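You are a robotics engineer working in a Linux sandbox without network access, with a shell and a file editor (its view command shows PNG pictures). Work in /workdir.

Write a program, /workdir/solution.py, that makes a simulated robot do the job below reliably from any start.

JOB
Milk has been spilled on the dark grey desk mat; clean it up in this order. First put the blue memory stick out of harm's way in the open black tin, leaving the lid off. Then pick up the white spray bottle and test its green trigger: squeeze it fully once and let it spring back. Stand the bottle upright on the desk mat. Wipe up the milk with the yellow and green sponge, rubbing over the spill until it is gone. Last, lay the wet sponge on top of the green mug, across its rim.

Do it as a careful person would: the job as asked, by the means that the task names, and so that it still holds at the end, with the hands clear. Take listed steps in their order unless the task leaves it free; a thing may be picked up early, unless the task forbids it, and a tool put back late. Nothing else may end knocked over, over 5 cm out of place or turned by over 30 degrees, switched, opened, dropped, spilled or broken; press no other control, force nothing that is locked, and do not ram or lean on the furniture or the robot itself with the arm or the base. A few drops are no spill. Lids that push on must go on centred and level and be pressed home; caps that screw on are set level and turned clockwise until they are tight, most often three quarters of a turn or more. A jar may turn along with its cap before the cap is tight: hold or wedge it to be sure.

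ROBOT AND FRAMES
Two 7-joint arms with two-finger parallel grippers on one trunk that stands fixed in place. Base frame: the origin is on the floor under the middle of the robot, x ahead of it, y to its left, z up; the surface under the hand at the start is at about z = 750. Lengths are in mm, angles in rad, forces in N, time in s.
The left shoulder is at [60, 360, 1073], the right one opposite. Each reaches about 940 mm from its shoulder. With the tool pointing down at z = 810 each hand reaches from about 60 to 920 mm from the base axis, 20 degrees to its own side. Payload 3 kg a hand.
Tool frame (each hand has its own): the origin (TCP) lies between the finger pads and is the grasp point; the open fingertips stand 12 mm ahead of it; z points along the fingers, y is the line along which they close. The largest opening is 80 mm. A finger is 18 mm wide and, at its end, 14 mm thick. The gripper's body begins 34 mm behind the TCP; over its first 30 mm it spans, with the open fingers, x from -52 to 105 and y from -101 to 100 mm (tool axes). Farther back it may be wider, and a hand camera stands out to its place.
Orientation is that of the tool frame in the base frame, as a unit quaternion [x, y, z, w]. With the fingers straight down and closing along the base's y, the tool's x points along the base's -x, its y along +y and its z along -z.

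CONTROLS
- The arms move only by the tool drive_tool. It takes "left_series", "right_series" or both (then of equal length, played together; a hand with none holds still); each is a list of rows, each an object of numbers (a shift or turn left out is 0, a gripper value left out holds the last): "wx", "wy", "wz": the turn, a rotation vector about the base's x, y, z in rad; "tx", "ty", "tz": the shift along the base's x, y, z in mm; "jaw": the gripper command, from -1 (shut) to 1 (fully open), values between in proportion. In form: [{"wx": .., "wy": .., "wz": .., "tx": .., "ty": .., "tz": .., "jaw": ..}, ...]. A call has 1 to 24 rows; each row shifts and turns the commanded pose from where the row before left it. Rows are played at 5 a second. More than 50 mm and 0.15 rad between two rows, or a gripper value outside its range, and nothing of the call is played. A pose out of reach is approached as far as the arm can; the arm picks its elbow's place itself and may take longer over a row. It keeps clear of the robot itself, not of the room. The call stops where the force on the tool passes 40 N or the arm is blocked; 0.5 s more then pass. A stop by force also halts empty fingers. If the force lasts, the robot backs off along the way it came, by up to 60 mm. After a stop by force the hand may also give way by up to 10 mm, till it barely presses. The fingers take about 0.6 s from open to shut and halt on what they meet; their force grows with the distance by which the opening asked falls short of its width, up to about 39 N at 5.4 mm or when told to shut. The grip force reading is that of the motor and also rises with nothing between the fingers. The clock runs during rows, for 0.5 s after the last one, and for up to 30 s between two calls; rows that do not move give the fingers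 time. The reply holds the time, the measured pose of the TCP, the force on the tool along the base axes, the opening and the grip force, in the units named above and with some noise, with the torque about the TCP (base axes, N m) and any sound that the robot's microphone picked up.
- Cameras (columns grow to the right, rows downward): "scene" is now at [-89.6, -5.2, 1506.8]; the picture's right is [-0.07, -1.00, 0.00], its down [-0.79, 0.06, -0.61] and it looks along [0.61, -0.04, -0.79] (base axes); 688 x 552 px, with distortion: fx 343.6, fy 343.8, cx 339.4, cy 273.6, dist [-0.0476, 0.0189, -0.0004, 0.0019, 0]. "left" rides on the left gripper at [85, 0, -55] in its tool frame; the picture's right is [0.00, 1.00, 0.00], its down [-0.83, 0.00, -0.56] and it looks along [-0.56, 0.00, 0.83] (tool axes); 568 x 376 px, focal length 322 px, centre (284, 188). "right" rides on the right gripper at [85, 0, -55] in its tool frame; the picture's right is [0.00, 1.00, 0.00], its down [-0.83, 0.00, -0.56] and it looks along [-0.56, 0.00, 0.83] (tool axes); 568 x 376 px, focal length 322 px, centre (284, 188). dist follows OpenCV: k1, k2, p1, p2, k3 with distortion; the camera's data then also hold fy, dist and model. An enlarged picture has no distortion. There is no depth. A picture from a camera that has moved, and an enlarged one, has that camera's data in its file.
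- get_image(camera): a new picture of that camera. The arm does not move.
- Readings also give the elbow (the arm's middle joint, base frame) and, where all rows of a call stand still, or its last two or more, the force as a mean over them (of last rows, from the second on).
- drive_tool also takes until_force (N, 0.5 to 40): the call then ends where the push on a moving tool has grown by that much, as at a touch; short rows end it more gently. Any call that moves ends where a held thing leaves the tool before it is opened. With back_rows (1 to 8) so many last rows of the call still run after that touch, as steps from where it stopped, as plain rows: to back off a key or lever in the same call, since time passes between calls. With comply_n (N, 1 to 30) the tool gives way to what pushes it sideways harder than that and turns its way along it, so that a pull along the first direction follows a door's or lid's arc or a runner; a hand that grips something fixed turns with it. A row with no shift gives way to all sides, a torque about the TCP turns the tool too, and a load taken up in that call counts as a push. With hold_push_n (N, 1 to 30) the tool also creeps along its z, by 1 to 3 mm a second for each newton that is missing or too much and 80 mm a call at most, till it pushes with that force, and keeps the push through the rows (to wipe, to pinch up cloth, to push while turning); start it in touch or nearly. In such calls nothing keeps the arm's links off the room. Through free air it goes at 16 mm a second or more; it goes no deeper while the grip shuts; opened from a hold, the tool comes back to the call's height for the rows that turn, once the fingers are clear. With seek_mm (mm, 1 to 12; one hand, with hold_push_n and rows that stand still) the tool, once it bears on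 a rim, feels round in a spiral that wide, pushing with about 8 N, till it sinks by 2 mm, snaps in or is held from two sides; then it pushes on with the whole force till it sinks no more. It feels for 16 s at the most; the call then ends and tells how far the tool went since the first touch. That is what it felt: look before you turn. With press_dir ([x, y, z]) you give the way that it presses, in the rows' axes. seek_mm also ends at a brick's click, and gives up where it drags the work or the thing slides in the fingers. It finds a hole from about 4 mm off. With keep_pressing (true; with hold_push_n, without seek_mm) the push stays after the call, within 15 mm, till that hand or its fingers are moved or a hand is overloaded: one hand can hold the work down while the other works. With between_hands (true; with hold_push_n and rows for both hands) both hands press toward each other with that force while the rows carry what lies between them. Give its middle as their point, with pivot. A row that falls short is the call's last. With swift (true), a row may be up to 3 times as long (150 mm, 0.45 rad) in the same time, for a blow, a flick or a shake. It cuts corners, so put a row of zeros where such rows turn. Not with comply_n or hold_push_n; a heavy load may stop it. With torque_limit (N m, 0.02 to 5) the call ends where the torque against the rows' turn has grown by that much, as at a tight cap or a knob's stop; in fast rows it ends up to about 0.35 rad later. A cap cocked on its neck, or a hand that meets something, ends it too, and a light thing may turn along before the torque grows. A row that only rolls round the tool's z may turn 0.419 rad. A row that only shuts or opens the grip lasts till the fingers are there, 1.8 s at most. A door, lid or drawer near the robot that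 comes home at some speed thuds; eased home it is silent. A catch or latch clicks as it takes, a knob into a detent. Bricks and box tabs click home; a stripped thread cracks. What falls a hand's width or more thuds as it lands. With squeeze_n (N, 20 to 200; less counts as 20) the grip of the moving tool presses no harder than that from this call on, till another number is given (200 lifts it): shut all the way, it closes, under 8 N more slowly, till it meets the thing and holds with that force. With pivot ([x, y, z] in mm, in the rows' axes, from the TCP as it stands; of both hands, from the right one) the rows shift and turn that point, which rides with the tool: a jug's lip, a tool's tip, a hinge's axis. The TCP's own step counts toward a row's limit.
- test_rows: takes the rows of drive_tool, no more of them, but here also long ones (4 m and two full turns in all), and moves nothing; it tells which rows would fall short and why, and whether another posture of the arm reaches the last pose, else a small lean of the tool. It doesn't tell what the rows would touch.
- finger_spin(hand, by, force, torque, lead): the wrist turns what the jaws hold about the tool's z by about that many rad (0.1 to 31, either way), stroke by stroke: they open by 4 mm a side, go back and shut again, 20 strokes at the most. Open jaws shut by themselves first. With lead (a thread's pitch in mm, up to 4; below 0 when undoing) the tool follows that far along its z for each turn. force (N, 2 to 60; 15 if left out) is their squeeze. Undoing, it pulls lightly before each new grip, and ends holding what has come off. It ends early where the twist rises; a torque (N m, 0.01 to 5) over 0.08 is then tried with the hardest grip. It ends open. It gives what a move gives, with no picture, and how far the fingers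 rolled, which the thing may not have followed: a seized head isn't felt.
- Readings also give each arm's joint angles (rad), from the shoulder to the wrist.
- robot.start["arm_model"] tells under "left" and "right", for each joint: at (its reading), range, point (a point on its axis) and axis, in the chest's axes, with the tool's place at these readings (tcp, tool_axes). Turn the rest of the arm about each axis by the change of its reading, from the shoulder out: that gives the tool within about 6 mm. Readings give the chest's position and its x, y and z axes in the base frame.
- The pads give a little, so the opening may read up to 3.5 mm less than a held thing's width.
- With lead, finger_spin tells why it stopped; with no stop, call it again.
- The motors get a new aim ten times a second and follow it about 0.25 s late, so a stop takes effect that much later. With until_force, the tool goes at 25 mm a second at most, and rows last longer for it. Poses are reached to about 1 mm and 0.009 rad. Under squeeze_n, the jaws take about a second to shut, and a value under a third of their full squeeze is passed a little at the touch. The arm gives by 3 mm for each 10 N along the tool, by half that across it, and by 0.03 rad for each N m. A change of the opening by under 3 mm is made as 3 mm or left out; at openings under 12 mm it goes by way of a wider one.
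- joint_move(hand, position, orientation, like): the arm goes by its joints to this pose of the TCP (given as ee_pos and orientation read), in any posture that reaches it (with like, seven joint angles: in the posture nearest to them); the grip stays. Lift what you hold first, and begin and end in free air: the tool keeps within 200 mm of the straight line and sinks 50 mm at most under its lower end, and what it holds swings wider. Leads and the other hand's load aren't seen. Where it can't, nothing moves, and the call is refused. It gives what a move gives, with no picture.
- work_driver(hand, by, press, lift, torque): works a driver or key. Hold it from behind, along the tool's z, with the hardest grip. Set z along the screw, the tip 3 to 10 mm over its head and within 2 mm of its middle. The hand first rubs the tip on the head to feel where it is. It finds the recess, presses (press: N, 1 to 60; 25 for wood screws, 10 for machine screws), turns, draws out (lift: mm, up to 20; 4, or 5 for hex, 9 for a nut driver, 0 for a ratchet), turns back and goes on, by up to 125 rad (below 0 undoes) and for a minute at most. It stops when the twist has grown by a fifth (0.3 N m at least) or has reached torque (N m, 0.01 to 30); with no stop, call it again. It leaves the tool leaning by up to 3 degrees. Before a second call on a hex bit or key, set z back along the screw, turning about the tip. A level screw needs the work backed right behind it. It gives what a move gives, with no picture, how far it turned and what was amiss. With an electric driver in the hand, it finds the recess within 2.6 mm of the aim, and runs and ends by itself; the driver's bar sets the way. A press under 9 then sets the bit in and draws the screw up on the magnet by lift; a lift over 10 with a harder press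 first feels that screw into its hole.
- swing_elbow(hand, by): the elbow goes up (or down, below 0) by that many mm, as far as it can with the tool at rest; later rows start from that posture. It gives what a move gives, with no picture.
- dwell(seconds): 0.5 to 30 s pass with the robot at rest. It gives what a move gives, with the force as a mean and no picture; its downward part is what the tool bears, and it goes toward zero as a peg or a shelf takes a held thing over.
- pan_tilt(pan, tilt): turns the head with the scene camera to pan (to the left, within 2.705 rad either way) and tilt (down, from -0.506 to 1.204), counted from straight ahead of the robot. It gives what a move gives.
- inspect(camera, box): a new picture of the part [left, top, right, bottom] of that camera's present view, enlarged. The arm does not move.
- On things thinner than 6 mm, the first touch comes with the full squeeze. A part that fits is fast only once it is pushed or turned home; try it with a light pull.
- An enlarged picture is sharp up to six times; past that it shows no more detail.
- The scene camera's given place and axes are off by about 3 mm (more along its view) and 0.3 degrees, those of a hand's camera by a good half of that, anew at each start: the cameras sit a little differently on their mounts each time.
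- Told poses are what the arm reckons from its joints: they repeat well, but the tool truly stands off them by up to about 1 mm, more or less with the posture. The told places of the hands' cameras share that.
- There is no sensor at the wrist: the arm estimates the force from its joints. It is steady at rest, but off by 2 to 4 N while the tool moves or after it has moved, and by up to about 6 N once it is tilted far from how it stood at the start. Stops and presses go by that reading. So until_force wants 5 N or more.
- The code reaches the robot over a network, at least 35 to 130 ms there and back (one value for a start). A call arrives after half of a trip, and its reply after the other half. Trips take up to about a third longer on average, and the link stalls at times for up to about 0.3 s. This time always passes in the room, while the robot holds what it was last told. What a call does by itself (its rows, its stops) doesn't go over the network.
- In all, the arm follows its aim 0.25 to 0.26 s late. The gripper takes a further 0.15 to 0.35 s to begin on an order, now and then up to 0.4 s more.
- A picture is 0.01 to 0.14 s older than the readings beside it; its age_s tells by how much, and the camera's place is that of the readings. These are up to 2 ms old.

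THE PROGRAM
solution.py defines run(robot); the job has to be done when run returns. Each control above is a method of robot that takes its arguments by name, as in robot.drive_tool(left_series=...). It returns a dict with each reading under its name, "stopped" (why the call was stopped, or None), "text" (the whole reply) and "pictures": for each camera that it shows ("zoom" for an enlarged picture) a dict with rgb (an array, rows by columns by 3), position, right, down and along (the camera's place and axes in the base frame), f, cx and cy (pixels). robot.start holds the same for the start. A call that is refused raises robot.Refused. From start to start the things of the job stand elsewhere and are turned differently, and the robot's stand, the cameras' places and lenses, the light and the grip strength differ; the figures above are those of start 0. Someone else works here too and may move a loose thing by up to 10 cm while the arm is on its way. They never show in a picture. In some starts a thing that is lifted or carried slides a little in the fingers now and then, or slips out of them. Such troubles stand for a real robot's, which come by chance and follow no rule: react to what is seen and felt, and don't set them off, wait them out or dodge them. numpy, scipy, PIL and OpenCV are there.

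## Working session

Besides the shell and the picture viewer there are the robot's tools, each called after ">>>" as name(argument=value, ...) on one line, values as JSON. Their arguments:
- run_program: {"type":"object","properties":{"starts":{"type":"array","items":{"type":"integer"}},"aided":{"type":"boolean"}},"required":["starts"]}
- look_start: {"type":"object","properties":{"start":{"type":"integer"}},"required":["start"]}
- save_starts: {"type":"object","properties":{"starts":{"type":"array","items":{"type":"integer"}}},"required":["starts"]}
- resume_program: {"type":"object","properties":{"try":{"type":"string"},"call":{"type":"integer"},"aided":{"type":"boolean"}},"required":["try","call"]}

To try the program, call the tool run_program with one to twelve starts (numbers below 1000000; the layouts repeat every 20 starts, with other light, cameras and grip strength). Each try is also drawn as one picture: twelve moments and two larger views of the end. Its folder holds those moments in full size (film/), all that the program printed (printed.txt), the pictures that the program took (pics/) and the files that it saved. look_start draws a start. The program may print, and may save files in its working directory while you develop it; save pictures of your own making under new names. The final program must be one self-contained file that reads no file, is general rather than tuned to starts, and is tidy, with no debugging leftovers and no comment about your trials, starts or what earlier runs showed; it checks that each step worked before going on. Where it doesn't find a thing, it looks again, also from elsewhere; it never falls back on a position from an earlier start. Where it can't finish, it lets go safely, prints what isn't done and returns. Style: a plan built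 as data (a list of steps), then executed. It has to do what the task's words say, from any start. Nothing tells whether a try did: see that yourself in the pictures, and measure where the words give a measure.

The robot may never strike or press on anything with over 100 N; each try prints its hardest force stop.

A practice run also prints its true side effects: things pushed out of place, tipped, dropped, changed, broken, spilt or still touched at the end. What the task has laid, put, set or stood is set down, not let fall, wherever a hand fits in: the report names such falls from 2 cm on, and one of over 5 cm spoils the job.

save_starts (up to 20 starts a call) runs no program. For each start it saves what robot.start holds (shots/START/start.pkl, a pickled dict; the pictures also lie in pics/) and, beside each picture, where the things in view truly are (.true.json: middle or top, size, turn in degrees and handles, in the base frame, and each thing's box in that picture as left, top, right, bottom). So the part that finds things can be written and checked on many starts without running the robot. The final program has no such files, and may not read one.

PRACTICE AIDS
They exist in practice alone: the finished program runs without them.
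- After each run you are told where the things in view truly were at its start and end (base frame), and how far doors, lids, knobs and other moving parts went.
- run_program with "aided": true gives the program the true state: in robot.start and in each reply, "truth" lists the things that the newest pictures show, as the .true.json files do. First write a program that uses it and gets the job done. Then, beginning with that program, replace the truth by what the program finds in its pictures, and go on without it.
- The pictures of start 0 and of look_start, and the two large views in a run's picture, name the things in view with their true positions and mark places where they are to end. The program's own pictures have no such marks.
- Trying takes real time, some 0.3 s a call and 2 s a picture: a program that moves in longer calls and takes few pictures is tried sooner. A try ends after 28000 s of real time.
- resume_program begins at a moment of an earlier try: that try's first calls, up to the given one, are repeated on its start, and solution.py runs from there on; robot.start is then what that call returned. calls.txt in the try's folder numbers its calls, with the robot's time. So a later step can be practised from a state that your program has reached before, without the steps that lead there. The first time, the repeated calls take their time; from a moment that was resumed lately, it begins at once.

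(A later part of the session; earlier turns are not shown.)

>>> run_program(starts=[14101,15203,16306,17408,18509,19612,20716,21817,22918,24019], aided=false)

```text
start 14101: the program ran to its end; ended at 198 s after 134 calls; force stops 0; side effects: none; picture: runs/026_start14101/film.png
truly, at the start (base frame, mm): memory stick middle [698.0, -717.0, 754.0], turned 165.0 degrees; tin middle [551.0, -604.0, 758.0], turned -30.0 degrees; spray bottle middle [470.0, -476.0, 885.0], turned 106.0 degrees; spray bottle trigger middle [480.0, -512.0, 975.0], turned to -0.0 degrees (shut 0.0, open 20.0); desk mat middle [604.0, 64.0, 752.0], turned -90.0 degrees; sponge middle [650.0, -330.0, 770.0]; mug middle [599.0, -459.0, 797.0], turned -177.0 degrees; left mouse button middle [611.0, -207.0, 781.0], slid to -0.0 (shut 0.0, open 1.0); number pad full stop key middle [650.0, -88.0, 777.0], slid to -0.0 (shut 0.0, open 4.0); computer mouse middle [576.0, -217.0, 774.0], turned -88.0 degrees; number pad zero key middle [647.0, -59.0, 777.0], slid to -0.0 (shut 0.0, open 4.0); mouse wheel middle [612.0, -221.0, 782.0], turned to -0.0 degrees (shut 0.0, open 360.0); right arrow key middle [644.0, -26.0, 777.0], slid to -0.0 (shut 0.0, open 4.0); number pad enter key middle [661.0, -106.0, 777.0], slid to -0.0 (shut 0.0, open 4.0); down arrow key middle [642.0, -7.0, 777.0], slid to -0.0 (shut 0.0, open 4.0); right mouse button middle [612.0, -235.0, 779.0], slid to -0.0 (shut 0.0, open 1.0)
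truly, at the end (base frame, mm): memory stick middle [549.0, -602.0, 758.0], turned 60.0 degrees; tin middle [552.0, -603.0, 758.0], turned -29.0 degrees; spray bottle middle [510.0, -34.0, 889.0], turned 0.0 degrees; spray bottle trigger middle [473.0, -34.0, 979.0], turned to -0.0 degrees (shut 0.0, open 20.0); desk mat middle [604.0, 64.0, 752.0], turned -90.0 degrees; sponge middle [617.0, -459.0, 861.0]; mug middle [599.0, -459.0, 797.0], turned -177.0 degrees; system key middle [617.0, 275.0, 777.0], slid to -0.0 (shut 0.0, open 4.0); control key middle [615.0, 299.0, 777.0], slid to -0.0 (shut 0.0, open 4.0); alt key middle [619.0, 252.0, 777.0], slid to -0.0 (shut 0.0, open 4.0); shift key middle [634.0, 291.0, 777.0], slid to -0.0 (shut 0.0, open 4.0); letter z key middle [637.0, 260.0, 777.0], slid to -0.0 (shut 0.0, open 4.0); letter x key middle [639.0, 241.0, 777.0], slid to -0.0 (shut 0.0, open 4.0); letter c key middle [641.0, 222.0, 777.0], slid to -0.0 (shut 0.0, open 4.0); space key middle [625.0, 180.0, 777.0], slid to -0.0 (shut 0.0, open 4.0); letter a key middle [655.0, 272.0, 777.0], slid to -0.0 (shut 0.0, open 4.0)
truly, parts that move: spray bottle trigger turns from 0 (shut) to 20 (open) degrees: -0 at the start, -0 to 20 on the way, -0 at the end; left mouse button slides from 0 (shut) to 1 (open) mm: -0 at the start, -0 to -0 on the way, -0 at the end; number pad full stop key slides from 0 (shut) to 4 (open) mm: -0 at the start, -0 to -0 on the way, -0 at the end; number pad zero key slides from 0 (shut) to 4 (open) mm: -0 at the start, -0 to -0 on the way, -0 at the end; mouse wheel turns from 0 (shut) to 360 (open) degrees: -0 at the start, -0 to -0 on the way, -0 at the end; right arrow key slides from 0 (shut) to 4 (open) mm: -0 at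 the start, -0 to -0 on the way, -0 at the end; number pad enter key slides from 0 (shut) to 4 (open) mm: -0 at the start, -0 to -0 on the way, -0 at the end; down arrow key slides from 0 (shut) to 4 (open) mm: -0 at the start, -0 to -0 on the way, -0 at the end
The job is done.

start 15203: the program ran to its end; ended at 251 s after 176 calls; force stops 0; side effects: none; picture: runs/026_start15203/film.png
truly, at the start (base frame, mm): memory stick middle [748.0, -667.0, 754.0], turned 165.0 degrees; tin middle [591.0, -737.0, 758.0], turned 120.0 degrees; spray bottle middle [543.0, -479.0, 885.0], turned -30.0 degrees; spray bottle trigger middle [511.0, -460.0, 975.0], turned to -0.0 degrees (shut 0.0, open 20.0); desk mat middle [654.0, 114.0, 752.0], turned -90.0 degrees; sponge middle [700.0, -280.0, 770.0]; mug middle [729.0, -391.0, 797.0], turned -172.0 degrees; computer mouse middle [626.0, -167.0, 774.0], turned -88.0 degrees; left mouse button middle [661.0, -157.0, 781.0], slid to -0.0 (shut 0.0, open 1.0); mouse wheel middle [662.0, -171.0, 782.0], turned to -0.0 degrees (shut 0.0, open 360.0); right mouse button middle [662.0, -185.0, 779.0], slid to -0.0 (shut 0.0, open 1.0); number pad full stop key middle [700.0, -38.0, 777.0], slid to -0.0 (shut 0.0, open 4.0); number pad enter key middle [711.0, -56.0, 777.0], slid to -0.0 (shut 0.0, open 4.0); number pad zero key middle [697.0, -9.0, 777.0], slid to -0.0 (shut 0.0, open 4.0); number pad three key middle [719.0, -36.0, 777.0], slid to -0.0 (shut 0.0, open 4.0); right arrow key middle [694.0, 24.0, 777.0], slid to -0.0 (shut 0.0, open 4.0)
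truly, at the end (base frame, mm): memory stick middle [590.0, -741.0, 758.0], turned -156.0 degrees; tin middle [591.0, -737.0, 758.0], turned 120.0 degrees; spray bottle middle [571.0, 12.0, 889.0], turned 0.0 degrees; spray bottle trigger middle [534.0, 12.0, 979.0], turned to -0.0 degrees (shut 0.0, open 20.0); desk mat middle [654.0, 114.0, 752.0], turned -90.0 degrees; sponge middle [750.0, -389.0, 861.0]; mug middle [729.0, -391.0, 797.0], turned -172.0 degrees; system key middle [667.0, 325.0, 777.0], slid to -0.0 (shut 0.0, open 4.0); control key middle [665.0, 349.0, 777.0], slid to -0.0 (shut 0.0, open 4.0); alt key middle [669.0, 302.0, 777.0], slid to -0.0 (shut 0.0, open 4.0); shift key middle [684.0, 341.0, 777.0], slid to -0.0 (shut 0.0, open 4.0); letter z key middle [687.0, 310.0, 777.0], slid to -0.0 (shut 0.0, open 4.0); letter x key middle [689.0, 291.0, 777.0], slid to -0.0 (shut 0.0, open 4.0); letter c key middle [691.0, 272.0, 777.0], slid to -0.0 (shut 0.0, open 4.0); space key middle [675.0, 230.0, 777.0], slid to -0.0 (shut 0.0, open 4.0); letter a key middle [705.0, 322.0, 777.0], slid to -0.0 (shut 0.0, open 4.0)
truly, parts that move: spray bottle trigger turns from 0 (shut) to 20 (open) degrees: -0 at the start, -0 to 20 on the way, -0 at the end; left mouse button slides from 0 (shut) to 1 (open) mm: -0 at the start, -0 to -0 on the way, -0 at the end; mouse wheel turns from 0 (shut) to 360 (open) degrees: -0 at the start, -0 to -0 on the way, -0 at the end; right mouse button slides from 0 (shut) to 1 (open) mm: -0 at the start, -0 to -0 on the way, -0 at the end; number pad full stop key slides from 0 (shut) to 4 (open) mm: -0 at the start, -0 to -0 on the way, -0 at the end; number pad enter key slides from 0 (shut) to 4 (open) mm: -0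 at the start, -0 to -0 on the way, -0 at the end; number pad zero key slides from 0 (shut) to 4 (open) mm: -0 at the start, -0 to -0 on the way, -0 at the end; number pad three key slides from 0 (shut) to 4 (open) mm: -0 at the start, -0 to -0 on the way, -0 at the end
The job is done.

start 16306: the program ran to its end; ended at 194 s after 135 calls; force stops 0; side effects: none; picture: runs/026_start16306/film.png
truly, at the start (base frame, mm): memory stick middle [598.0, -667.0, 754.0], turned 165.0 degrees; tin middle [416.0, -572.0, 758.0], turned -60.0 degrees; spray bottle middle [377.0, -438.0, 885.0], turned 5.0 degrees; spray bottle trigger middle [340.0, -442.0, 975.0], turned to -0.0 degrees (shut 0.0, open 20.0); desk mat middle [504.0, 114.0, 752.0], turned -90.0 degrees; sponge middle [550.0, -280.0, 770.0]; mug middle [594.0, -407.0, 797.0], turned 164.0 degrees; tablet middle [784.0, 145.0, 1000.0], turned -90.0 degrees; pen middle [746.0, -173.0, 912.0], turned -2.0 degrees; number pad full stop key middle [550.0, -38.0, 777.0], slid to -0.0 (shut 0.0, open 4.0); number pad zero key middle [547.0, -9.0, 777.0], slid to -0.0 (shut 0.0, open 4.0); number pad enter key middle [561.0, -56.0, 777.0], slid to -0.0 (shut 0.0, open 4.0); number pad three key middle [569.0, -36.0, 777.0], slid to -0.0 (shut 0.0, open 4.0); number pad two key middle [567.0, -17.0, 777.0], slid to -0.0 (shut 0.0, open 4.0); curved monitor middle [831.0, 154.0, 1142.0], turned -90.0 degrees; number pad one key middle [565.0, 2.0, 777.0], slid to -0.0 (shut 0.0, open 4.0)
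truly, at the end (base frame, mm): memory stick middle [419.0, -578.0, 758.0], turned 30.0 degrees; tin middle [416.0, -572.0, 758.0], turned -60.0 degrees; spray bottle middle [413.0, 18.0, 889.0], turned 0.0 degrees; spray bottle trigger middle [377.0, 18.0, 979.0], turned to -0.0 degrees (shut 0.0, open 20.0); desk mat middle [504.0, 114.0, 752.0], turned -90.0 degrees; sponge middle [611.0, -412.0, 861.0]; mug middle [594.0, -407.0, 797.0], turned 164.0 degrees; system key middle [517.0, 325.0, 777.0], slid to -0.0 (shut 0.0, open 4.0); control key middle [515.0, 349.0, 777.0], slid to -0.0 (shut 0.0, open 4.0); alt key middle [519.0, 302.0, 777.0], slid to -0.0 (shut 0.0, open 4.0); shift key middle [534.0, 341.0, 777.0], slid to -0.0 (shut 0.0, open 4.0); letter z key middle [537.0, 310.0, 777.0], slid to -0.0 (shut 0.0, open 4.0); letter x key middle [539.0, 291.0, 777.0], slid to -0.0 (shut 0.0, open 4.0); letter c key middle [541.0, 272.0, 777.0], slid to -0.0 (shut 0.0, open 4.0); caps lock key middle [553.0, 348.0, 777.0], slid to -0.0 (shut 0.0, open 4.0); letter a key middle [555.0, 322.0, 777.0], slid to -0.0 (shut 0.0, open 4.0)
truly, parts that move: spray bottle trigger turns from 0 (shut) to 20 (open) degrees: -0 at the start, -0 to 20 on the way, -0 at the end; number pad full stop key slides from 0 (shut) to 4 (open) mm: -0 at the start, -0 to -0 on the way, -0 at the end; number pad zero key slides from 0 (shut) to 4 (open) mm: -0 at the start, -0 to -0 on the way, -0 at the end; number pad enter key slides from 0 (shut) to 4 (open) mm: -0 at the start, -0 to -0 on the way, -0 at the end; number pad three key slides from 0 (shut) to 4 (open) mm: -0 at the start, -0 to -0 on the way, -0 at the end; number pad two key slides from 0 (shut) to 4 (open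) mm: -0 at the start, -0 to -0 on the way, -0 at the end; number pad one key slides from 0 (shut) to 4 (open) mm: -0 at the start, -0 to -0 on the way, -0 at the end; space key slides from 0 (shut) to 4 (open) mm: -0 at the start, -0 to -0 on the way, -0 at the end
The job is done.

start 17408: the program ran to its end; ended at 203 s after 135 calls; force stops 0; side effects: none; picture: runs/026_start17408/film.png
truly, at the start (base frame, mm): memory stick middle [648.0, -667.0, 754.0], turned 165.0 degrees; tin middle [496.0, -575.0, 758.0], turned -146.0 degrees; spray bottle middle [474.0, -431.0, 885.0], turned -20.0 degrees; spray bottle trigger middle [439.0, -419.0, 975.0], turned to -0.0 degrees (shut 0.0, open 20.0); desk mat middle [554.0, 114.0, 752.0], turned -90.0 degrees; sponge middle [600.0, -280.0, 770.0]; mug middle [666.0, -423.0, 797.0], turned 90.0 degrees; left mouse button middle [561.0, -157.0, 781.0], slid to -0.0 (shut 0.0, open 1.0); number pad zero key middle [597.0, -9.0, 777.0], slid to -0.0 (shut 0.0, open 4.0); number pad full stop key middle [600.0, -38.0, 777.0], slid to -0.0 (shut 0.0, open 4.0); computer mouse middle [526.0, -167.0, 774.0], turned -88.0 degrees; right arrow key middle [594.0, 24.0, 777.0], slid to -0.0 (shut 0.0, open 4.0); mouse wheel middle [562.0, -171.0, 782.0], turned to -0.0 degrees (shut 0.0, open 360.0); down arrow key middle [592.0, 43.0, 777.0], slid to -0.0 (shut 0.0, open 4.0); number pad enter key middle [611.0, -56.0, 777.0], slid to -0.0 (shut 0.0, open 4.0); left arrow key middle [591.0, 62.0, 777.0], slid to -0.0 (shut 0.0, open 4.0)
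truly, at the end (base frame, mm): memory stick middle [499.0, -576.0, 758.0], turned -55.0 degrees; tin middle [497.0, -576.0, 758.0], turned -146.0 degrees; spray bottle middle [467.0, 15.0, 889.0], turned 0.0 degrees; spray bottle trigger middle [430.0, 15.0, 979.0], turned to -0.0 degrees (shut 0.0, open 20.0); desk mat middle [554.0, 114.0, 752.0], turned -90.0 degrees; sponge middle [667.0, -441.0, 861.0]; mug middle [666.0, -423.0, 797.0], turned 90.0 degrees; system key middle [567.0, 325.0, 777.0], slid to -0.0 (shut 0.0, open 4.0); control key middle [565.0, 349.0, 777.0], slid to -0.0 (shut 0.0, open 4.0); alt key middle [569.0, 301.0, 777.0], slid to -0.0 (shut 0.0, open 4.0); shift key middle [584.0, 341.0, 777.0], slid to -0.0 (shut 0.0, open 4.0); letter z key middle [587.0, 310.0, 777.0], slid to -0.0 (shut 0.0, open 4.0); letter x key middle [589.0, 291.0, 777.0], slid to -0.0 (shut 0.0, open 4.0); letter c key middle [591.0, 272.0, 777.0], slid to -0.0 (shut 0.0, open 4.0); letter a key middle [605.0, 322.0, 777.0], slid to -0.0 (shut 0.0, open 4.0); space key middle [575.0, 230.0, 777.0], slid to -0.0 (shut 0.0, open 4.0)
truly, parts that move: spray bottle trigger turns from 0 (shut) to 20 (open) degrees: -0 at the start, -0 to 20 on the way, -0 at the end; left mouse button slides from 0 (shut) to 1 (open) mm: -0 at the start, -0 to -0 on the way, -0 at the end; number pad zero key slides from 0 (shut) to 4 (open) mm: -0 at the start, -0 to -0 on the way, -0 at the end; number pad full stop key slides from 0 (shut) to 4 (open) mm: -0 at the start, -0 to -0 on the way, -0 at the end; right arrow key slides from 0 (shut) to 4 (open) mm: -0 at the start, -0 to -0 on the way, -0 at the end; mouse wheel turns from 0 (shut) to 360 (open) degrees: -0 at the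 start, -0 to -0 on the way, 0 at the end; down arrow key slides from 0 (shut) to 4 (open) mm: -0 at the start, -0 to -0 on the way, -0 at the end; number pad enter key slides from 0 (shut) to 4 (open) mm: -0 at the start, -0 to -0 on the way, -0 at the end
The job is done.

start 18509: the program ran to its end; ended at 214 s after 135 calls; force stops 0; side effects: none; picture: runs/026_start18509/film.png
truly, at the start (base frame, mm): memory stick middle [648.0, -717.0, 754.0], turned 165.0 degrees; tin middle [510.0, -786.0, 758.0], turned 87.0 degrees; spray bottle middle [455.0, -566.0, 885.0], turned 171.0 degrees; spray bottle trigger middle [492.0, -572.0, 975.0], turned to -0.0 degrees (shut 0.0, open 20.0); desk mat middle [554.0, 64.0, 752.0], turned -90.0 degrees; sponge middle [600.0, -330.0, 770.0]; mug middle [627.0, -522.0, 797.0], turned 5.0 degrees; tablet middle [834.0, 95.0, 1000.0], turned -90.0 degrees; curved monitor middle [881.0, 104.0, 1142.0], turned -90.0 degrees; battery pack middle [240.0, -920.0, 785.0], turned 173.0 degrees; pen middle [796.0, -223.0, 912.0], turned -2.0 degrees; audio interface power switch middle [782.0, -28.0, 821.0], turned to 12.0 degrees (shut -12.0, open 12.0); headphone level knob middle [778.0, -83.0, 823.0], turned to 0.0 degrees (shut 0.0, open 270.0); number pad one key middle [615.0, -48.0, 777.0], slid to -0.0 (shut 0.0, open 4.0); number pad four key middle [634.0, -46.0, 777.0], slid to -0.0 (shut 0.0, open 4.0); page down key middle [651.0, -21.0, 778.0], slid to -0.0 (shut 0.0, open 4.0)
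truly, at the end (base frame, mm): memory stick middle [510.0, -776.0, 758.0], turned 0.0 degrees; tin middle [510.0, -786.0, 758.0], turned 87.0 degrees; spray bottle middle [462.0, -33.0, 889.0], turned 0.0 degrees; spray bottle trigger middle [426.0, -33.0, 979.0], turned to -0.0 degrees (shut 0.0, open 20.0); desk mat middle [554.0, 64.0, 752.0], turned -90.0 degrees; sponge middle [608.0, -522.0, 861.0]; mug middle [627.0, -522.0, 797.0], turned 5.0 degrees; system key middle [567.0, 275.0, 777.0], slid to -0.0 (shut 0.0, open 4.0); control key middle [565.0, 299.0, 777.0], slid to -0.0 (shut 0.0, open 4.0); alt key middle [569.0, 252.0, 777.0], slid to -0.0 (shut 0.0, open 4.0); shift key middle [584.0, 291.0, 777.0], slid to -0.0 (shut 0.0, open 4.0); letter z key middle [587.0, 260.0, 777.0], slid to -0.0 (shut 0.0, open 4.0); letter x key middle [589.0, 241.0, 777.0], slid to -0.0 (shut 0.0, open 4.0); letter c key middle [591.0, 222.0, 777.0], slid to -0.0 (shut 0.0, open 4.0); caps lock key middle [603.0, 298.0, 777.0], slid to -0.0 (shut 0.0, open 4.0); letter a key middle [605.0, 272.0, 777.0], slid to -0.0 (shut 0.0, open 4.0)
truly, parts that move: spray bottle trigger turns from 0 (shut) to 20 (open) degrees: -0 at the start, -0 to 20 on the way, -0 at the end; audio interface power switch turns from -12 (shut) to 12 (open) degrees: 12 at the start, 12 to 12 on the way, 12 at the end; headphone level knob turns from 0 (shut) to 270 (open) degrees: 0 at the start, 0 to 0 on the way, 0 at the end; number pad one key slides from 0 (shut) to 4 (open) mm: -0 at the start, -0 to -0 on the way, -0 at the end; number pad four key slides from 0 (shut) to 4 (open) mm: -0 at the start, -0 to -0 on the way, -0 at the end; page down key slides from 0 (shut) to 4 (open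) mm: -0 at the start, -0 to -0 on the way, -0 at the end; space key slides from 0 (shut) to 4 (open) mm: -0 at the start, -0 to -0 on the way, -0 at the end; alt key slides from 0 (shut) to 4 (open) mm: -0 at the start, -0 to -0 on the way, -0 at the end
The job is done.

start 19612: the program ran to its end; ended at 200 s after 135 calls; force stops 0; side effects: none; picture: runs/026_start19612/film.png
truly, at the start (base frame, mm): memory stick middle [648.0, -667.0, 754.0], turned 165.0 degrees; tin middle [517.0, -624.0, 758.0], turned 23.0 degrees; spray bottle middle [482.0, -442.0, 885.0], turned 131.0 degrees; desk mat middle [554.0, 114.0, 752.0], turned -90.0 degrees; sponge middle [600.0, -280.0, 770.0]; mug middle [665.0, -413.0, 797.0], turned 10.0 degrees; battery pack middle [240.0, -870.0, 785.0], turned 173.0 degrees; left mouse button middle [561.0, -157.0, 781.0], slid to -0.0 (shut 0.0, open 1.0); mouse wheel middle [562.0, -171.0, 782.0], turned to -0.0 degrees (shut 0.0, open 360.0); number pad full stop key middle [600.0, -38.0, 777.0], slid to -0.0 (shut 0.0, open 4.0); computer mouse middle [526.0, -167.0, 774.0], turned -88.0 degrees; number pad enter key middle [611.0, -56.0, 777.0], slid to -0.0 (shut 0.0, open 4.0); number pad zero key middle [597.0, -9.0, 777.0], slid to -0.0 (shut 0.0, open 4.0); right mouse button middle [562.0, -185.0, 779.0], slid to -0.0 (shut 0.0, open 1.0); number pad three key middle [619.0, -36.0, 777.0], slid to -0.0 (shut 0.0, open 4.0); number pad two key middle [617.0, -17.0, 777.0], slid to -0.0 (shut 0.0, open 4.0)
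truly, at the end (base frame, mm): memory stick middle [506.0, -629.0, 758.0], turned 115.0 degrees; tin middle [517.0, -624.0, 758.0], turned 23.0 degrees; spray bottle middle [459.0, 18.0, 889.0], turned 0.0 degrees; spray bottle trigger middle [422.0, 17.0, 979.0], turned to -0.0 degrees (shut 0.0, open 20.0); desk mat middle [554.0, 114.0, 752.0], turned -90.0 degrees; sponge middle [647.0, -415.0, 861.0]; mug middle [665.0, -413.0, 797.0], turned 10.0 degrees; system key middle [567.0, 325.0, 777.0], slid to -0.0 (shut 0.0, open 4.0); control key middle [565.0, 349.0, 777.0], slid to -0.0 (shut 0.0, open 4.0); alt key middle [569.0, 302.0, 777.0], slid to -0.0 (shut 0.0, open 4.0); shift key middle [584.0, 341.0, 777.0], slid to -0.0 (shut 0.0, open 4.0); letter z key middle [587.0, 310.0, 777.0], slid to -0.0 (shut 0.0, open 4.0); letter x key middle [589.0, 291.0, 777.0], slid to -0.0 (shut 0.0, open 4.0); letter c key middle [591.0, 272.0, 777.0], slid to -0.0 (shut 0.0, open 4.0); caps lock key middle [603.0, 348.0, 777.0], slid to -0.0 (shut 0.0, open 4.0); letter a key middle [605.0, 322.0, 777.0], slid to -0.0 (shut 0.0, open 4.0)
truly, parts that move: left mouse button slides from 0 (shut) to 1 (open) mm: -0 at the start, -0 to -0 on the way, -0 at the end; mouse wheel turns from 0 (shut) to 360 (open) degrees: -0 at the start, -0 to -0 on the way, -0 at the end; number pad full stop key slides from 0 (shut) to 4 (open) mm: -0 at the start, -0 to -0 on the way, -0 at the end; number pad enter key slides from 0 (shut) to 4 (open) mm: -0 at the start, -0 to -0 on the way, -0 at the end; number pad zero key slides from 0 (shut) to 4 (open) mm: -0 at the start, -0 to -0 on the way, -0 at the end; right mouse button slides from 0 (shut) to 1 (open) mm: -0 at the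 start, -0 to -0 on the way, -0 at the end; number pad three key slides from 0 (shut) to 4 (open) mm: -0 at the start, -0 to -0 on the way, -0 at the end; number pad two key slides from 0 (shut) to 4 (open) mm: -0 at the start, -0 to -0 on the way, -0 at the end
The job is done.

start 20716: the program ran to its end; ended at 249 s after 172 calls; force stops 0; side effects: none; picture: runs/026_start20716/film.png
truly, at the start (base frame, mm): memory stick middle [648.0, -667.0, 754.0], turned 165.0 degrees; tin middle [434.0, -626.0, 758.0], turned 43.0 degrees; spray bottle middle [438.0, -471.0, 885.0], turned -53.0 degrees; spray bottle trigger middle [416.0, -442.0, 975.0], turned to -0.0 degrees (shut 0.0, open 20.0); desk mat middle [554.0, 114.0, 752.0], turned -90.0 degrees; sponge middle [600.0, -280.0, 770.0]; mug middle [650.0, -444.0, 797.0], turned -176.0 degrees; left mouse button middle [561.0, -157.0, 781.0], slid to -0.0 (shut 0.0, open 1.0); computer mouse middle [526.0, -167.0, 774.0], turned -88.0 degrees; number pad zero key middle [597.0, -9.0, 777.0], slid to -0.0 (shut 0.0, open 4.0); number pad full stop key middle [600.0, -38.0, 777.0], slid to -0.0 (shut 0.0, open 4.0); right arrow key middle [594.0, 24.0, 777.0], slid to -0.0 (shut 0.0, open 4.0); mouse wheel middle [562.0, -171.0, 782.0], turned to -0.0 degrees (shut 0.0, open 360.0); down arrow key middle [592.0, 43.0, 777.0], slid to -0.0 (shut 0.0, open 4.0); number pad enter key middle [611.0, -56.0, 777.0], slid to -0.0 (shut 0.0, open 4.0); left arrow key middle [590.0, 62.0, 777.0], slid to -0.0 (shut 0.0, open 4.0)
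truly, at the end (base frame, mm): memory stick middle [427.0, -633.0, 758.0], turned 135.0 degrees; tin middle [434.0, -626.0, 758.0], turned 43.0 degrees; spray bottle middle [466.0, 16.0, 889.0], turned 0.0 degrees; spray bottle trigger middle [430.0, 16.0, 979.0], turned to -0.0 degrees (shut 0.0, open 20.0); desk mat middle [554.0, 114.0, 752.0], turned -90.0 degrees; sponge middle [670.0, -444.0, 861.0]; mug middle [650.0, -444.0, 797.0], turned -175.0 degrees; system key middle [567.0, 325.0, 777.0], slid to -0.0 (shut 0.0, open 4.0); control key middle [565.0, 349.0, 777.0], slid to -0.0 (shut 0.0, open 4.0); alt key middle [569.0, 302.0, 777.0], slid to -0.0 (shut 0.0, open 4.0); shift key middle [584.0, 341.0, 777.0], slid to -0.0 (shut 0.0, open 4.0); letter z key middle [587.0, 310.0, 777.0], slid to -0.0 (shut 0.0, open 4.0); letter x key middle [589.0, 291.0, 777.0], slid to -0.0 (shut 0.0, open 4.0); letter c key middle [591.0, 272.0, 777.0], slid to -0.0 (shut 0.0, open 4.0); space key middle [575.0, 230.0, 777.0], slid to -0.0 (shut 0.0, open 4.0); letter a key middle [605.0, 322.0, 777.0], slid to -0.0 (shut 0.0, open 4.0)
truly, parts that move: spray bottle trigger turns from 0 (shut) to 20 (open) degrees: -0 at the start, -0 to 20 on the way, -0 at the end; left mouse button slides from 0 (shut) to 1 (open) mm: -0 at the start, -0 to -0 on the way, -0 at the end; number pad zero key slides from 0 (shut) to 4 (open) mm: -0 at the start, -0 to -0 on the way, -0 at the end; number pad full stop key slides from 0 (shut) to 4 (open) mm: -0 at the start, -0 to -0 on the way, -0 at the end; right arrow key slides from 0 (shut) to 4 (open) mm: -0 at the start, -0 to -0 on the way, -0 at the end; mouse wheel turns from 0 (shut) to 360 (open) degrees: -0 at the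 start, -0 to -0 on the way, 0 at the end; down arrow key slides from 0 (shut) to 4 (open) mm: -0 at the start, -0 to -0 on the way, -0 at the end; number pad enter key slides from 0 (shut) to 4 (open) mm: -0 at the start, -0 to -0 on the way, -0 at the end
The job is done.

start 21817: the program ran to its end; ended at 195 s after 133 calls; force stops 0; side effects: none; picture: runs/026_start21817/film.png
truly, at the start (base frame, mm): memory stick middle [698.0, -717.0, 754.0], turned 165.0 degrees; tin middle [566.0, -594.0, 758.0], turned 29.0 degrees; spray bottle middle [496.0, -457.0, 885.0], turned 118.0 degrees; spray bottle trigger middle [513.0, -490.0, 975.0], turned to -0.0 degrees (shut 0.0, open 20.0); desk mat middle [604.0, 64.0, 752.0], turned -90.0 degrees; sponge middle [650.0, -330.0, 770.0]; mug middle [686.0, -448.0, 797.0], turned -164.0 degrees; battery pack middle [135.0, -935.0, 785.0], turned 166.0 degrees; battery pack middle [290.0, -920.0, 785.0], turned 173.0 degrees; number pad zero key middle [647.0, -59.0, 777.0], slid to -0.0 (shut 0.0, open 4.0); right arrow key middle [644.0, -26.0, 777.0], slid to -0.0 (shut 0.0, open 4.0); down arrow key middle [642.0, -7.0, 777.0], slid to -0.0 (shut 0.0, open 4.0); number pad full stop key middle [650.0, -88.0, 777.0], slid to -0.0 (shut 0.0, open 4.0); left arrow key middle [640.0, 12.0, 777.0], slid to -0.0 (shut 0.0, open 4.0); number pad one key middle [665.0, -48.0, 777.0], slid to -0.0 (shut 0.0, open 4.0); number pad enter key middle [661.0, -106.0, 777.0], slid to -0.0 (shut 0.0, open 4.0)
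truly, at the end (base frame, mm): memory stick middle [557.0, -609.0, 758.0], turned -35.0 degrees; tin middle [566.0, -594.0, 758.0], turned 29.0 degrees; spray bottle middle [517.0, -34.0, 889.0], turned 0.0 degrees; spray bottle trigger middle [481.0, -33.0, 979.0], turned to -0.0 degrees (shut 0.0, open 20.0); desk mat middle [604.0, 64.0, 752.0], turned -90.0 degrees; sponge middle [704.0, -443.0, 861.0]; mug middle [686.0, -448.0, 797.0], turned -164.0 degrees; system key middle [617.0, 275.0, 777.0], slid to -0.0 (shut 0.0, open 4.0); control key middle [615.0, 299.0, 777.0], slid to -0.0 (shut 0.0, open 4.0); alt key middle [619.0, 251.0, 777.0], slid to -0.0 (shut 0.0, open 4.0); shift key middle [634.0, 291.0, 777.0], slid to -0.0 (shut 0.0, open 4.0); letter z key middle [637.0, 260.0, 777.0], slid to -0.0 (shut 0.0, open 4.0); letter x key middle [639.0, 241.0, 777.0], slid to -0.0 (shut 0.0, open 4.0); letter c key middle [641.0, 222.0, 777.0], slid to -0.0 (shut 0.0, open 4.0); caps lock key middle [653.0, 298.0, 777.0], slid to -0.0 (shut 0.0, open 4.0); letter a key middle [655.0, 272.0, 777.0], slid to -0.0 (shut 0.0, open 4.0)
truly, parts that move: spray bottle trigger turns from 0 (shut) to 20 (open) degrees: -0 at the start, -0 to 20 on the way, -0 at the end; number pad zero key slides from 0 (shut) to 4 (open) mm: -0 at the start, -0 to -0 on the way, -0 at the end; right arrow key slides from 0 (shut) to 4 (open) mm: -0 at the start, -0 to -0 on the way, -0 at the end; down arrow key slides from 0 (shut) to 4 (open) mm: -0 at the start, -0 to -0 on the way, -0 at the end; number pad full stop key slides from 0 (shut) to 4 (open) mm: -0 at the start, -0 to -0 on the way, -0 at the end; left arrow key slides from 0 (shut) to 4 (open) mm: -0 at the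 start, -0 to -0 on the way, -0 at the end; number pad one key slides from 0 (shut) to 4 (open) mm: -0 at the start, -0 to -0 on the way, -0 at the end; number pad enter key slides from 0 (shut) to 4 (open) mm: -0 at the start, -0 to -0 on the way, -0 at the end
The job is done.

start 22918: the program ran to its end; ended at 198 s after 134 calls; force stops 0; side effects: none; picture: runs/026_start22918/film.png
truly, at the start (base frame, mm): memory stick middle [698.0, -717.0, 754.0], turned 165.0 degrees; tin middle [483.0, -666.0, 758.0], turned -31.0 degrees; spray bottle middle [518.0, -490.0, 885.0], turned -162.0 degrees; spray bottle trigger middle [553.0, -479.0, 975.0], turned to -0.0 degrees (shut 0.0, open 20.0); desk mat middle [604.0, 64.0, 752.0], turned -90.0 degrees; sponge middle [650.0, -330.0, 770.0]; mug middle [678.0, -509.0, 797.0], turned 1.0 degrees; number pad full stop key middle [650.0, -88.0, 777.0], slid to -0.0 (shut 0.0, open 4.0); number pad zero key middle [647.0, -59.0, 777.0], slid to -0.0 (shut 0.0, open 4.0); left mouse button middle [611.0, -207.0, 781.0], slid to -0.0 (shut 0.0, open 1.0); right arrow key middle [644.0, -26.0, 777.0], slid to -0.0 (shut 0.0, open 4.0); number pad enter key middle [661.0, -106.0, 777.0], slid to -0.0 (shut 0.0, open 4.0); down arrow key middle [642.0, -7.0, 777.0], slid to -0.0 (shut 0.0, open 4.0); number pad three key middle [669.0, -86.0, 777.0], slid to -0.0 (shut 0.0, open 4.0); number pad two key middle [667.0, -67.0, 777.0], slid to -0.0 (shut 0.0, open 4.0); mouse wheel middle [612.0, -221.0, 782.0], turned to -0.0 degrees (shut 0.0, open 360.0)
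truly, at the end (base frame, mm): memory stick middle [488.0, -670.0, 758.0], turned -119.0 degrees; tin middle [483.0, -666.0, 758.0], turned -31.0 degrees; spray bottle middle [519.0, -33.0, 889.0], turned 0.0 degrees; spray bottle trigger middle [482.0, -33.0, 979.0], turned to -0.0 degrees (shut 0.0, open 20.0); desk mat middle [604.0, 64.0, 752.0], turned -90.0 degrees; sponge middle [659.0, -511.0, 861.0]; mug middle [678.0, -509.0, 797.0], turned 1.0 degrees; system key middle [617.0, 275.0, 777.0], slid to -0.0 (shut 0.0, open 4.0); control key middle [615.0, 299.0, 777.0], slid to -0.0 (shut 0.0, open 4.0); alt key middle [619.0, 251.0, 777.0], slid to -0.0 (shut 0.0, open 4.0); shift key middle [634.0, 291.0, 777.0], slid to -0.0 (shut 0.0, open 4.0); letter z key middle [637.0, 260.0, 777.0], slid to -0.0 (shut 0.0, open 4.0); letter x key middle [639.0, 241.0, 777.0], slid to -0.0 (shut 0.0, open 4.0); letter c key middle [641.0, 222.0, 777.0], slid to -0.0 (shut 0.0, open 4.0); letter a key middle [655.0, 272.0, 777.0], slid to -0.0 (shut 0.0, open 4.0); caps lock key middle [653.0, 298.0, 777.0], slid to -0.0 (shut 0.0, open 4.0)
truly, parts that move: spray bottle trigger turns from 0 (shut) to 20 (open) degrees: -0 at the start, -0 to 20 on the way, -0 at the end; number pad full stop key slides from 0 (shut) to 4 (open) mm: -0 at the start, -0 to -0 on the way, -0 at the end; number pad zero key slides from 0 (shut) to 4 (open) mm: -0 at the start, -0 to -0 on the way, -0 at the end; left mouse button slides from 0 (shut) to 1 (open) mm: -0 at the start, -0 to -0 on the way, -0 at the end; right arrow key slides from 0 (shut) to 4 (open) mm: -0 at the start, -0 to -0 on the way, -0 at the end; number pad enter key slides from 0 (shut) to 4 (open) mm: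 -0 at the start, -0 to -0 on the way, -0 at the end; down arrow key slides from 0 (shut) to 4 (open) mm: -0 at the start, -0 to -0 on the way, -0 at the end; number pad three key slides from 0 (shut) to 4 (open) mm: -0 at the start, -0 to -0 on the way, -0 at the end
The job is done.

start 24019: the program ran to its end; ended at 203 s after 137 calls; force stops 0; side effects: none; picture: runs/026_start24019/film.png
truly, at the start (base frame, mm): memory stick middle [598.0, -667.0, 754.0], turned 165.0 degrees; tin middle [370.0, -539.0, 758.0], turned -172.0 degrees; spray bottle middle [456.0, -431.0, 885.0], turned 46.0 degrees; spray bottle trigger middle [431.0, -457.0, 975.0], turned to -0.0 degrees (shut 0.0, open 20.0); desk mat middle [504.0, 114.0, 752.0], turned -90.0 degrees; sponge middle [550.0, -280.0, 770.0]; mug middle [604.0, -482.0, 797.0], turned -6.0 degrees; number pad full stop key middle [550.0, -38.0, 777.0], slid to -0.0 (shut 0.0, open 4.0); number pad enter key middle [561.0, -56.0, 777.0], slid to -0.0 (shut 0.0, open 4.0); number pad zero key middle [547.0, -9.0, 777.0], slid to -0.0 (shut 0.0, open 4.0); left mouse button middle [511.0, -157.0, 781.0], slid to -0.0 (shut 0.0, open 1.0); number pad three key middle [569.0, -36.0, 777.0], slid to -0.0 (shut 0.0, open 4.0); number pad two key middle [567.0, -17.0, 777.0], slid to -0.0 (shut 0.0, open 4.0); mouse wheel middle [512.0, -171.0, 782.0], turned to -0.0 degrees (shut 0.0, open 360.0); number pad one key middle [565.0, 2.0, 777.0], slid to -0.0 (shut 0.0, open 4.0); right arrow key middle [544.0, 24.0, 777.0], slid to -0.0 (shut 0.0, open 4.0)
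truly, at the end (base frame, mm): memory stick middle [373.0, -538.0, 758.0], turned -81.0 degrees; tin middle [371.0, -538.0, 758.0], turned -172.0 degrees; spray bottle middle [414.0, 18.0, 889.0], turned 0.0 degrees; spray bottle trigger middle [378.0, 18.0, 979.0], turned to -0.0 degrees (shut 0.0, open 20.0); desk mat middle [504.0, 114.0, 752.0], turned -90.0 degrees; sponge middle [587.0, -479.0, 861.0]; mug middle [604.0, -482.0, 797.0], turned -6.0 degrees; system key middle [517.0, 325.0, 777.0], slid to -0.0 (shut 0.0, open 4.0); control key middle [515.0, 349.0, 777.0], slid to -0.0 (shut 0.0, open 4.0); alt key middle [519.0, 302.0, 777.0], slid to -0.0 (shut 0.0, open 4.0); shift key middle [534.0, 341.0, 777.0], slid to -0.0 (shut 0.0, open 4.0); letter z key middle [537.0, 310.0, 777.0], slid to -0.0 (shut 0.0, open 4.0); letter x key middle [539.0, 291.0, 777.0], slid to -0.0 (shut 0.0, open 4.0); letter c key middle [541.0, 272.0, 777.0], slid to -0.0 (shut 0.0, open 4.0); space key middle [525.0, 230.0, 777.0], slid to -0.0 (shut 0.0, open 4.0); letter a key middle [555.0, 322.0, 777.0], slid to -0.0 (shut 0.0, open 4.0)
truly, parts that move: spray bottle trigger turns from 0 (shut) to 20 (open) degrees: -0 at the start, -0 to 20 on the way, -0 at the end; number pad full stop key slides from 0 (shut) to 4 (open) mm: -0 at the start, -0 to -0 on the way, -0 at the end; number pad enter key slides from 0 (shut) to 4 (open) mm: -0 at the start, -0 to -0 on the way, -0 at the end; number pad zero key slides from 0 (shut) to 4 (open) mm: -0 at the start, -0 to -0 on the way, -0 at the end; left mouse button slides from 0 (shut) to 1 (open) mm: -0 at the start, -0 to -0 on the way, -0 at the end; number pad three key slides from 0 (shut) to 4 (open) mm: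 -0 at the start, -0 to -0 on the way, -0 at the end; number pad two key slides from 0 (shut) to 4 (open) mm: -0 at the start, -0 to -0 on the way, -0 at the end; mouse wheel turns from 0 (shut) to 360 (open) degrees: -0 at the start, -0 to -0 on the way, -0 at the end
The job is done.
```

```bash
cd /workdir && ls runs/026_start15203 runs/026_start15203/film runs/026_start15203/pics | head -90; cut -c1-170 runs/026_start15203/calls.txt | sed -n 1,180p | awk '{print substr($0,1,110)}' | sed -n 40,130p
```

```text
runs/026_start15203:
calls.txt
film
film.png
pics
printed.txt
solution.py

runs/026_start15203/film:
00_0s.png
01_22s.png
02_38s.png
03_55s.png
04_72s.png
05_91s.png
06_111s.png
07_133s.png
08_160s.png
09_189s.png
10_227s.png
11_251s.png

runs/026_start15203/pics:
000_left.json
000_left.png
000_right.json
000_right.png
000_scene.json
000_scene.png
005_left.json
005_left.png
007_left.json
007_left.png
009_left.json
009_left.png
014_zoom.json
014_zoom.png
016_right.json
016_right.png
018_zoom.json
018_zoom.png
021_zoom.json
021_zoom.png
026_right.json
026_right.png
028_zoom.json
028_zoom.png
030_right.json
030_right.png
032_zoom.json
032_zoom.png
035_right.json
035_right.png
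037_zoom.json
037_zoom.png
043_right.json
043_right.png
053_right.json
053_right.png
055_zoom.json
055_zoom.png
064_right.json
064_right.png
070_right.json
070_right.png
073_zoom.json
073_zoom.png
078_right.json
078_right.png
082_right.json
082_right.png
087_right.json
087_right.png
094_left.json
094_left.png
113_right.json
113_right.png
115_zoom.json
115_zoom.png
120_right.json
120_right.png
122_zoom.json
122_zoom.png
127_right.json
127_right.png
131_right.json
131_right.png
134_left.json
134_left.png
144_left.json
40 44.9 s drive_tool
41 46.7 s drive_tool
42 49.7 s joint_move
43 51.5 s joint_move
44 52.9 s joint_move
45 52.9 s get_image
46 54.1 s pan_tilt
47 54.1 s inspect
48 55.3 s drive_tool
49 56.5 s drive_tool
50 58.9 s drive_tool
51 60.4 s drive_tool
52 61.2 s drive_tool
53 62.4 s drive_tool
54 62.5 s get_image
55 65.0 s drive_tool
56 67.0 s drive_tool
57 69.5 s joint_move
58 72.0 s joint_move
59 72.1 s get_image
60 73.2 s pan_tilt
61 73.3 s inspect
62 74.5 s drive_tool
63 75.7 s drive_tool
64 78.9 s drive_tool
65 79.0 s get_image
66 81.0 s drive_tool
67 82.1 s dwell
68 83.7 s drive_tool
69 83.8 s get_image
70 86.2 s drive_tool
71 89.2 s drive_tool
72 91.1 s drive_tool
73 91.2 s get_image
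74 93.8 s drive_tool
75 95.9 s joint_move
76 98.0 s joint_move
77 100.1 s joint_move
78 100.2 s get_image
79 101.3 s drive_tool
80 104.3 s drive_tool
81 105.9 s drive_tool
82 108.0 s drive_tool
83 109.3 s drive_tool
84 110.9 s drive_tool
85 112.3 s drive_tool
86 114.1 s drive_tool
87 118.1 s drive_tool
88 119.2 s drive_tool
89 120.8 s drive_tool
90 122.2 s drive_tool
91 123.0 s drive_tool
92 125.5 s joint_move
93 125.5 s get_image
94 126.7 s pan_tilt
95 126.8 s inspect
96 130.8 s drive_tool
97 133.2 s joint_move
98 134.8 s joint_move
99 134.8 s get_image
100 136.0 s pan_tilt
101 136.1 s inspect
102 138.0 s drive_tool
103 139.2 s drive_tool
104 142.6 s drive_tool
105 142.6 s get_image
106 144.9 s drive_tool
107 146.0 s dwell
108 147.3 s drive_tool
109 147.4 s get_image
110 148.7 s drive_tool
111 149.9 s joint_move
112 150.0 s get_image
113 151.2 s drive_tool
114 154.2 s drive_tool
115 155.7 s drive_tool
116 157.2 s drive_tool
117 158.6 s drive_tool
118 160.2 s drive_tool
119 161.5 s drive_tool
120 161.6 s get_image
121 161.8 s get_image
122 163.7 s drive_tool
123 167.4 s drive_tool
124 168.6 s drive_tool
125 170.2 s drive_tool
126 171.6 s drive_tool
127 171.7 s get_image
128 173.6 s drive_tool
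129 176.0 s joint_move
130 177.3 s joint_move
```

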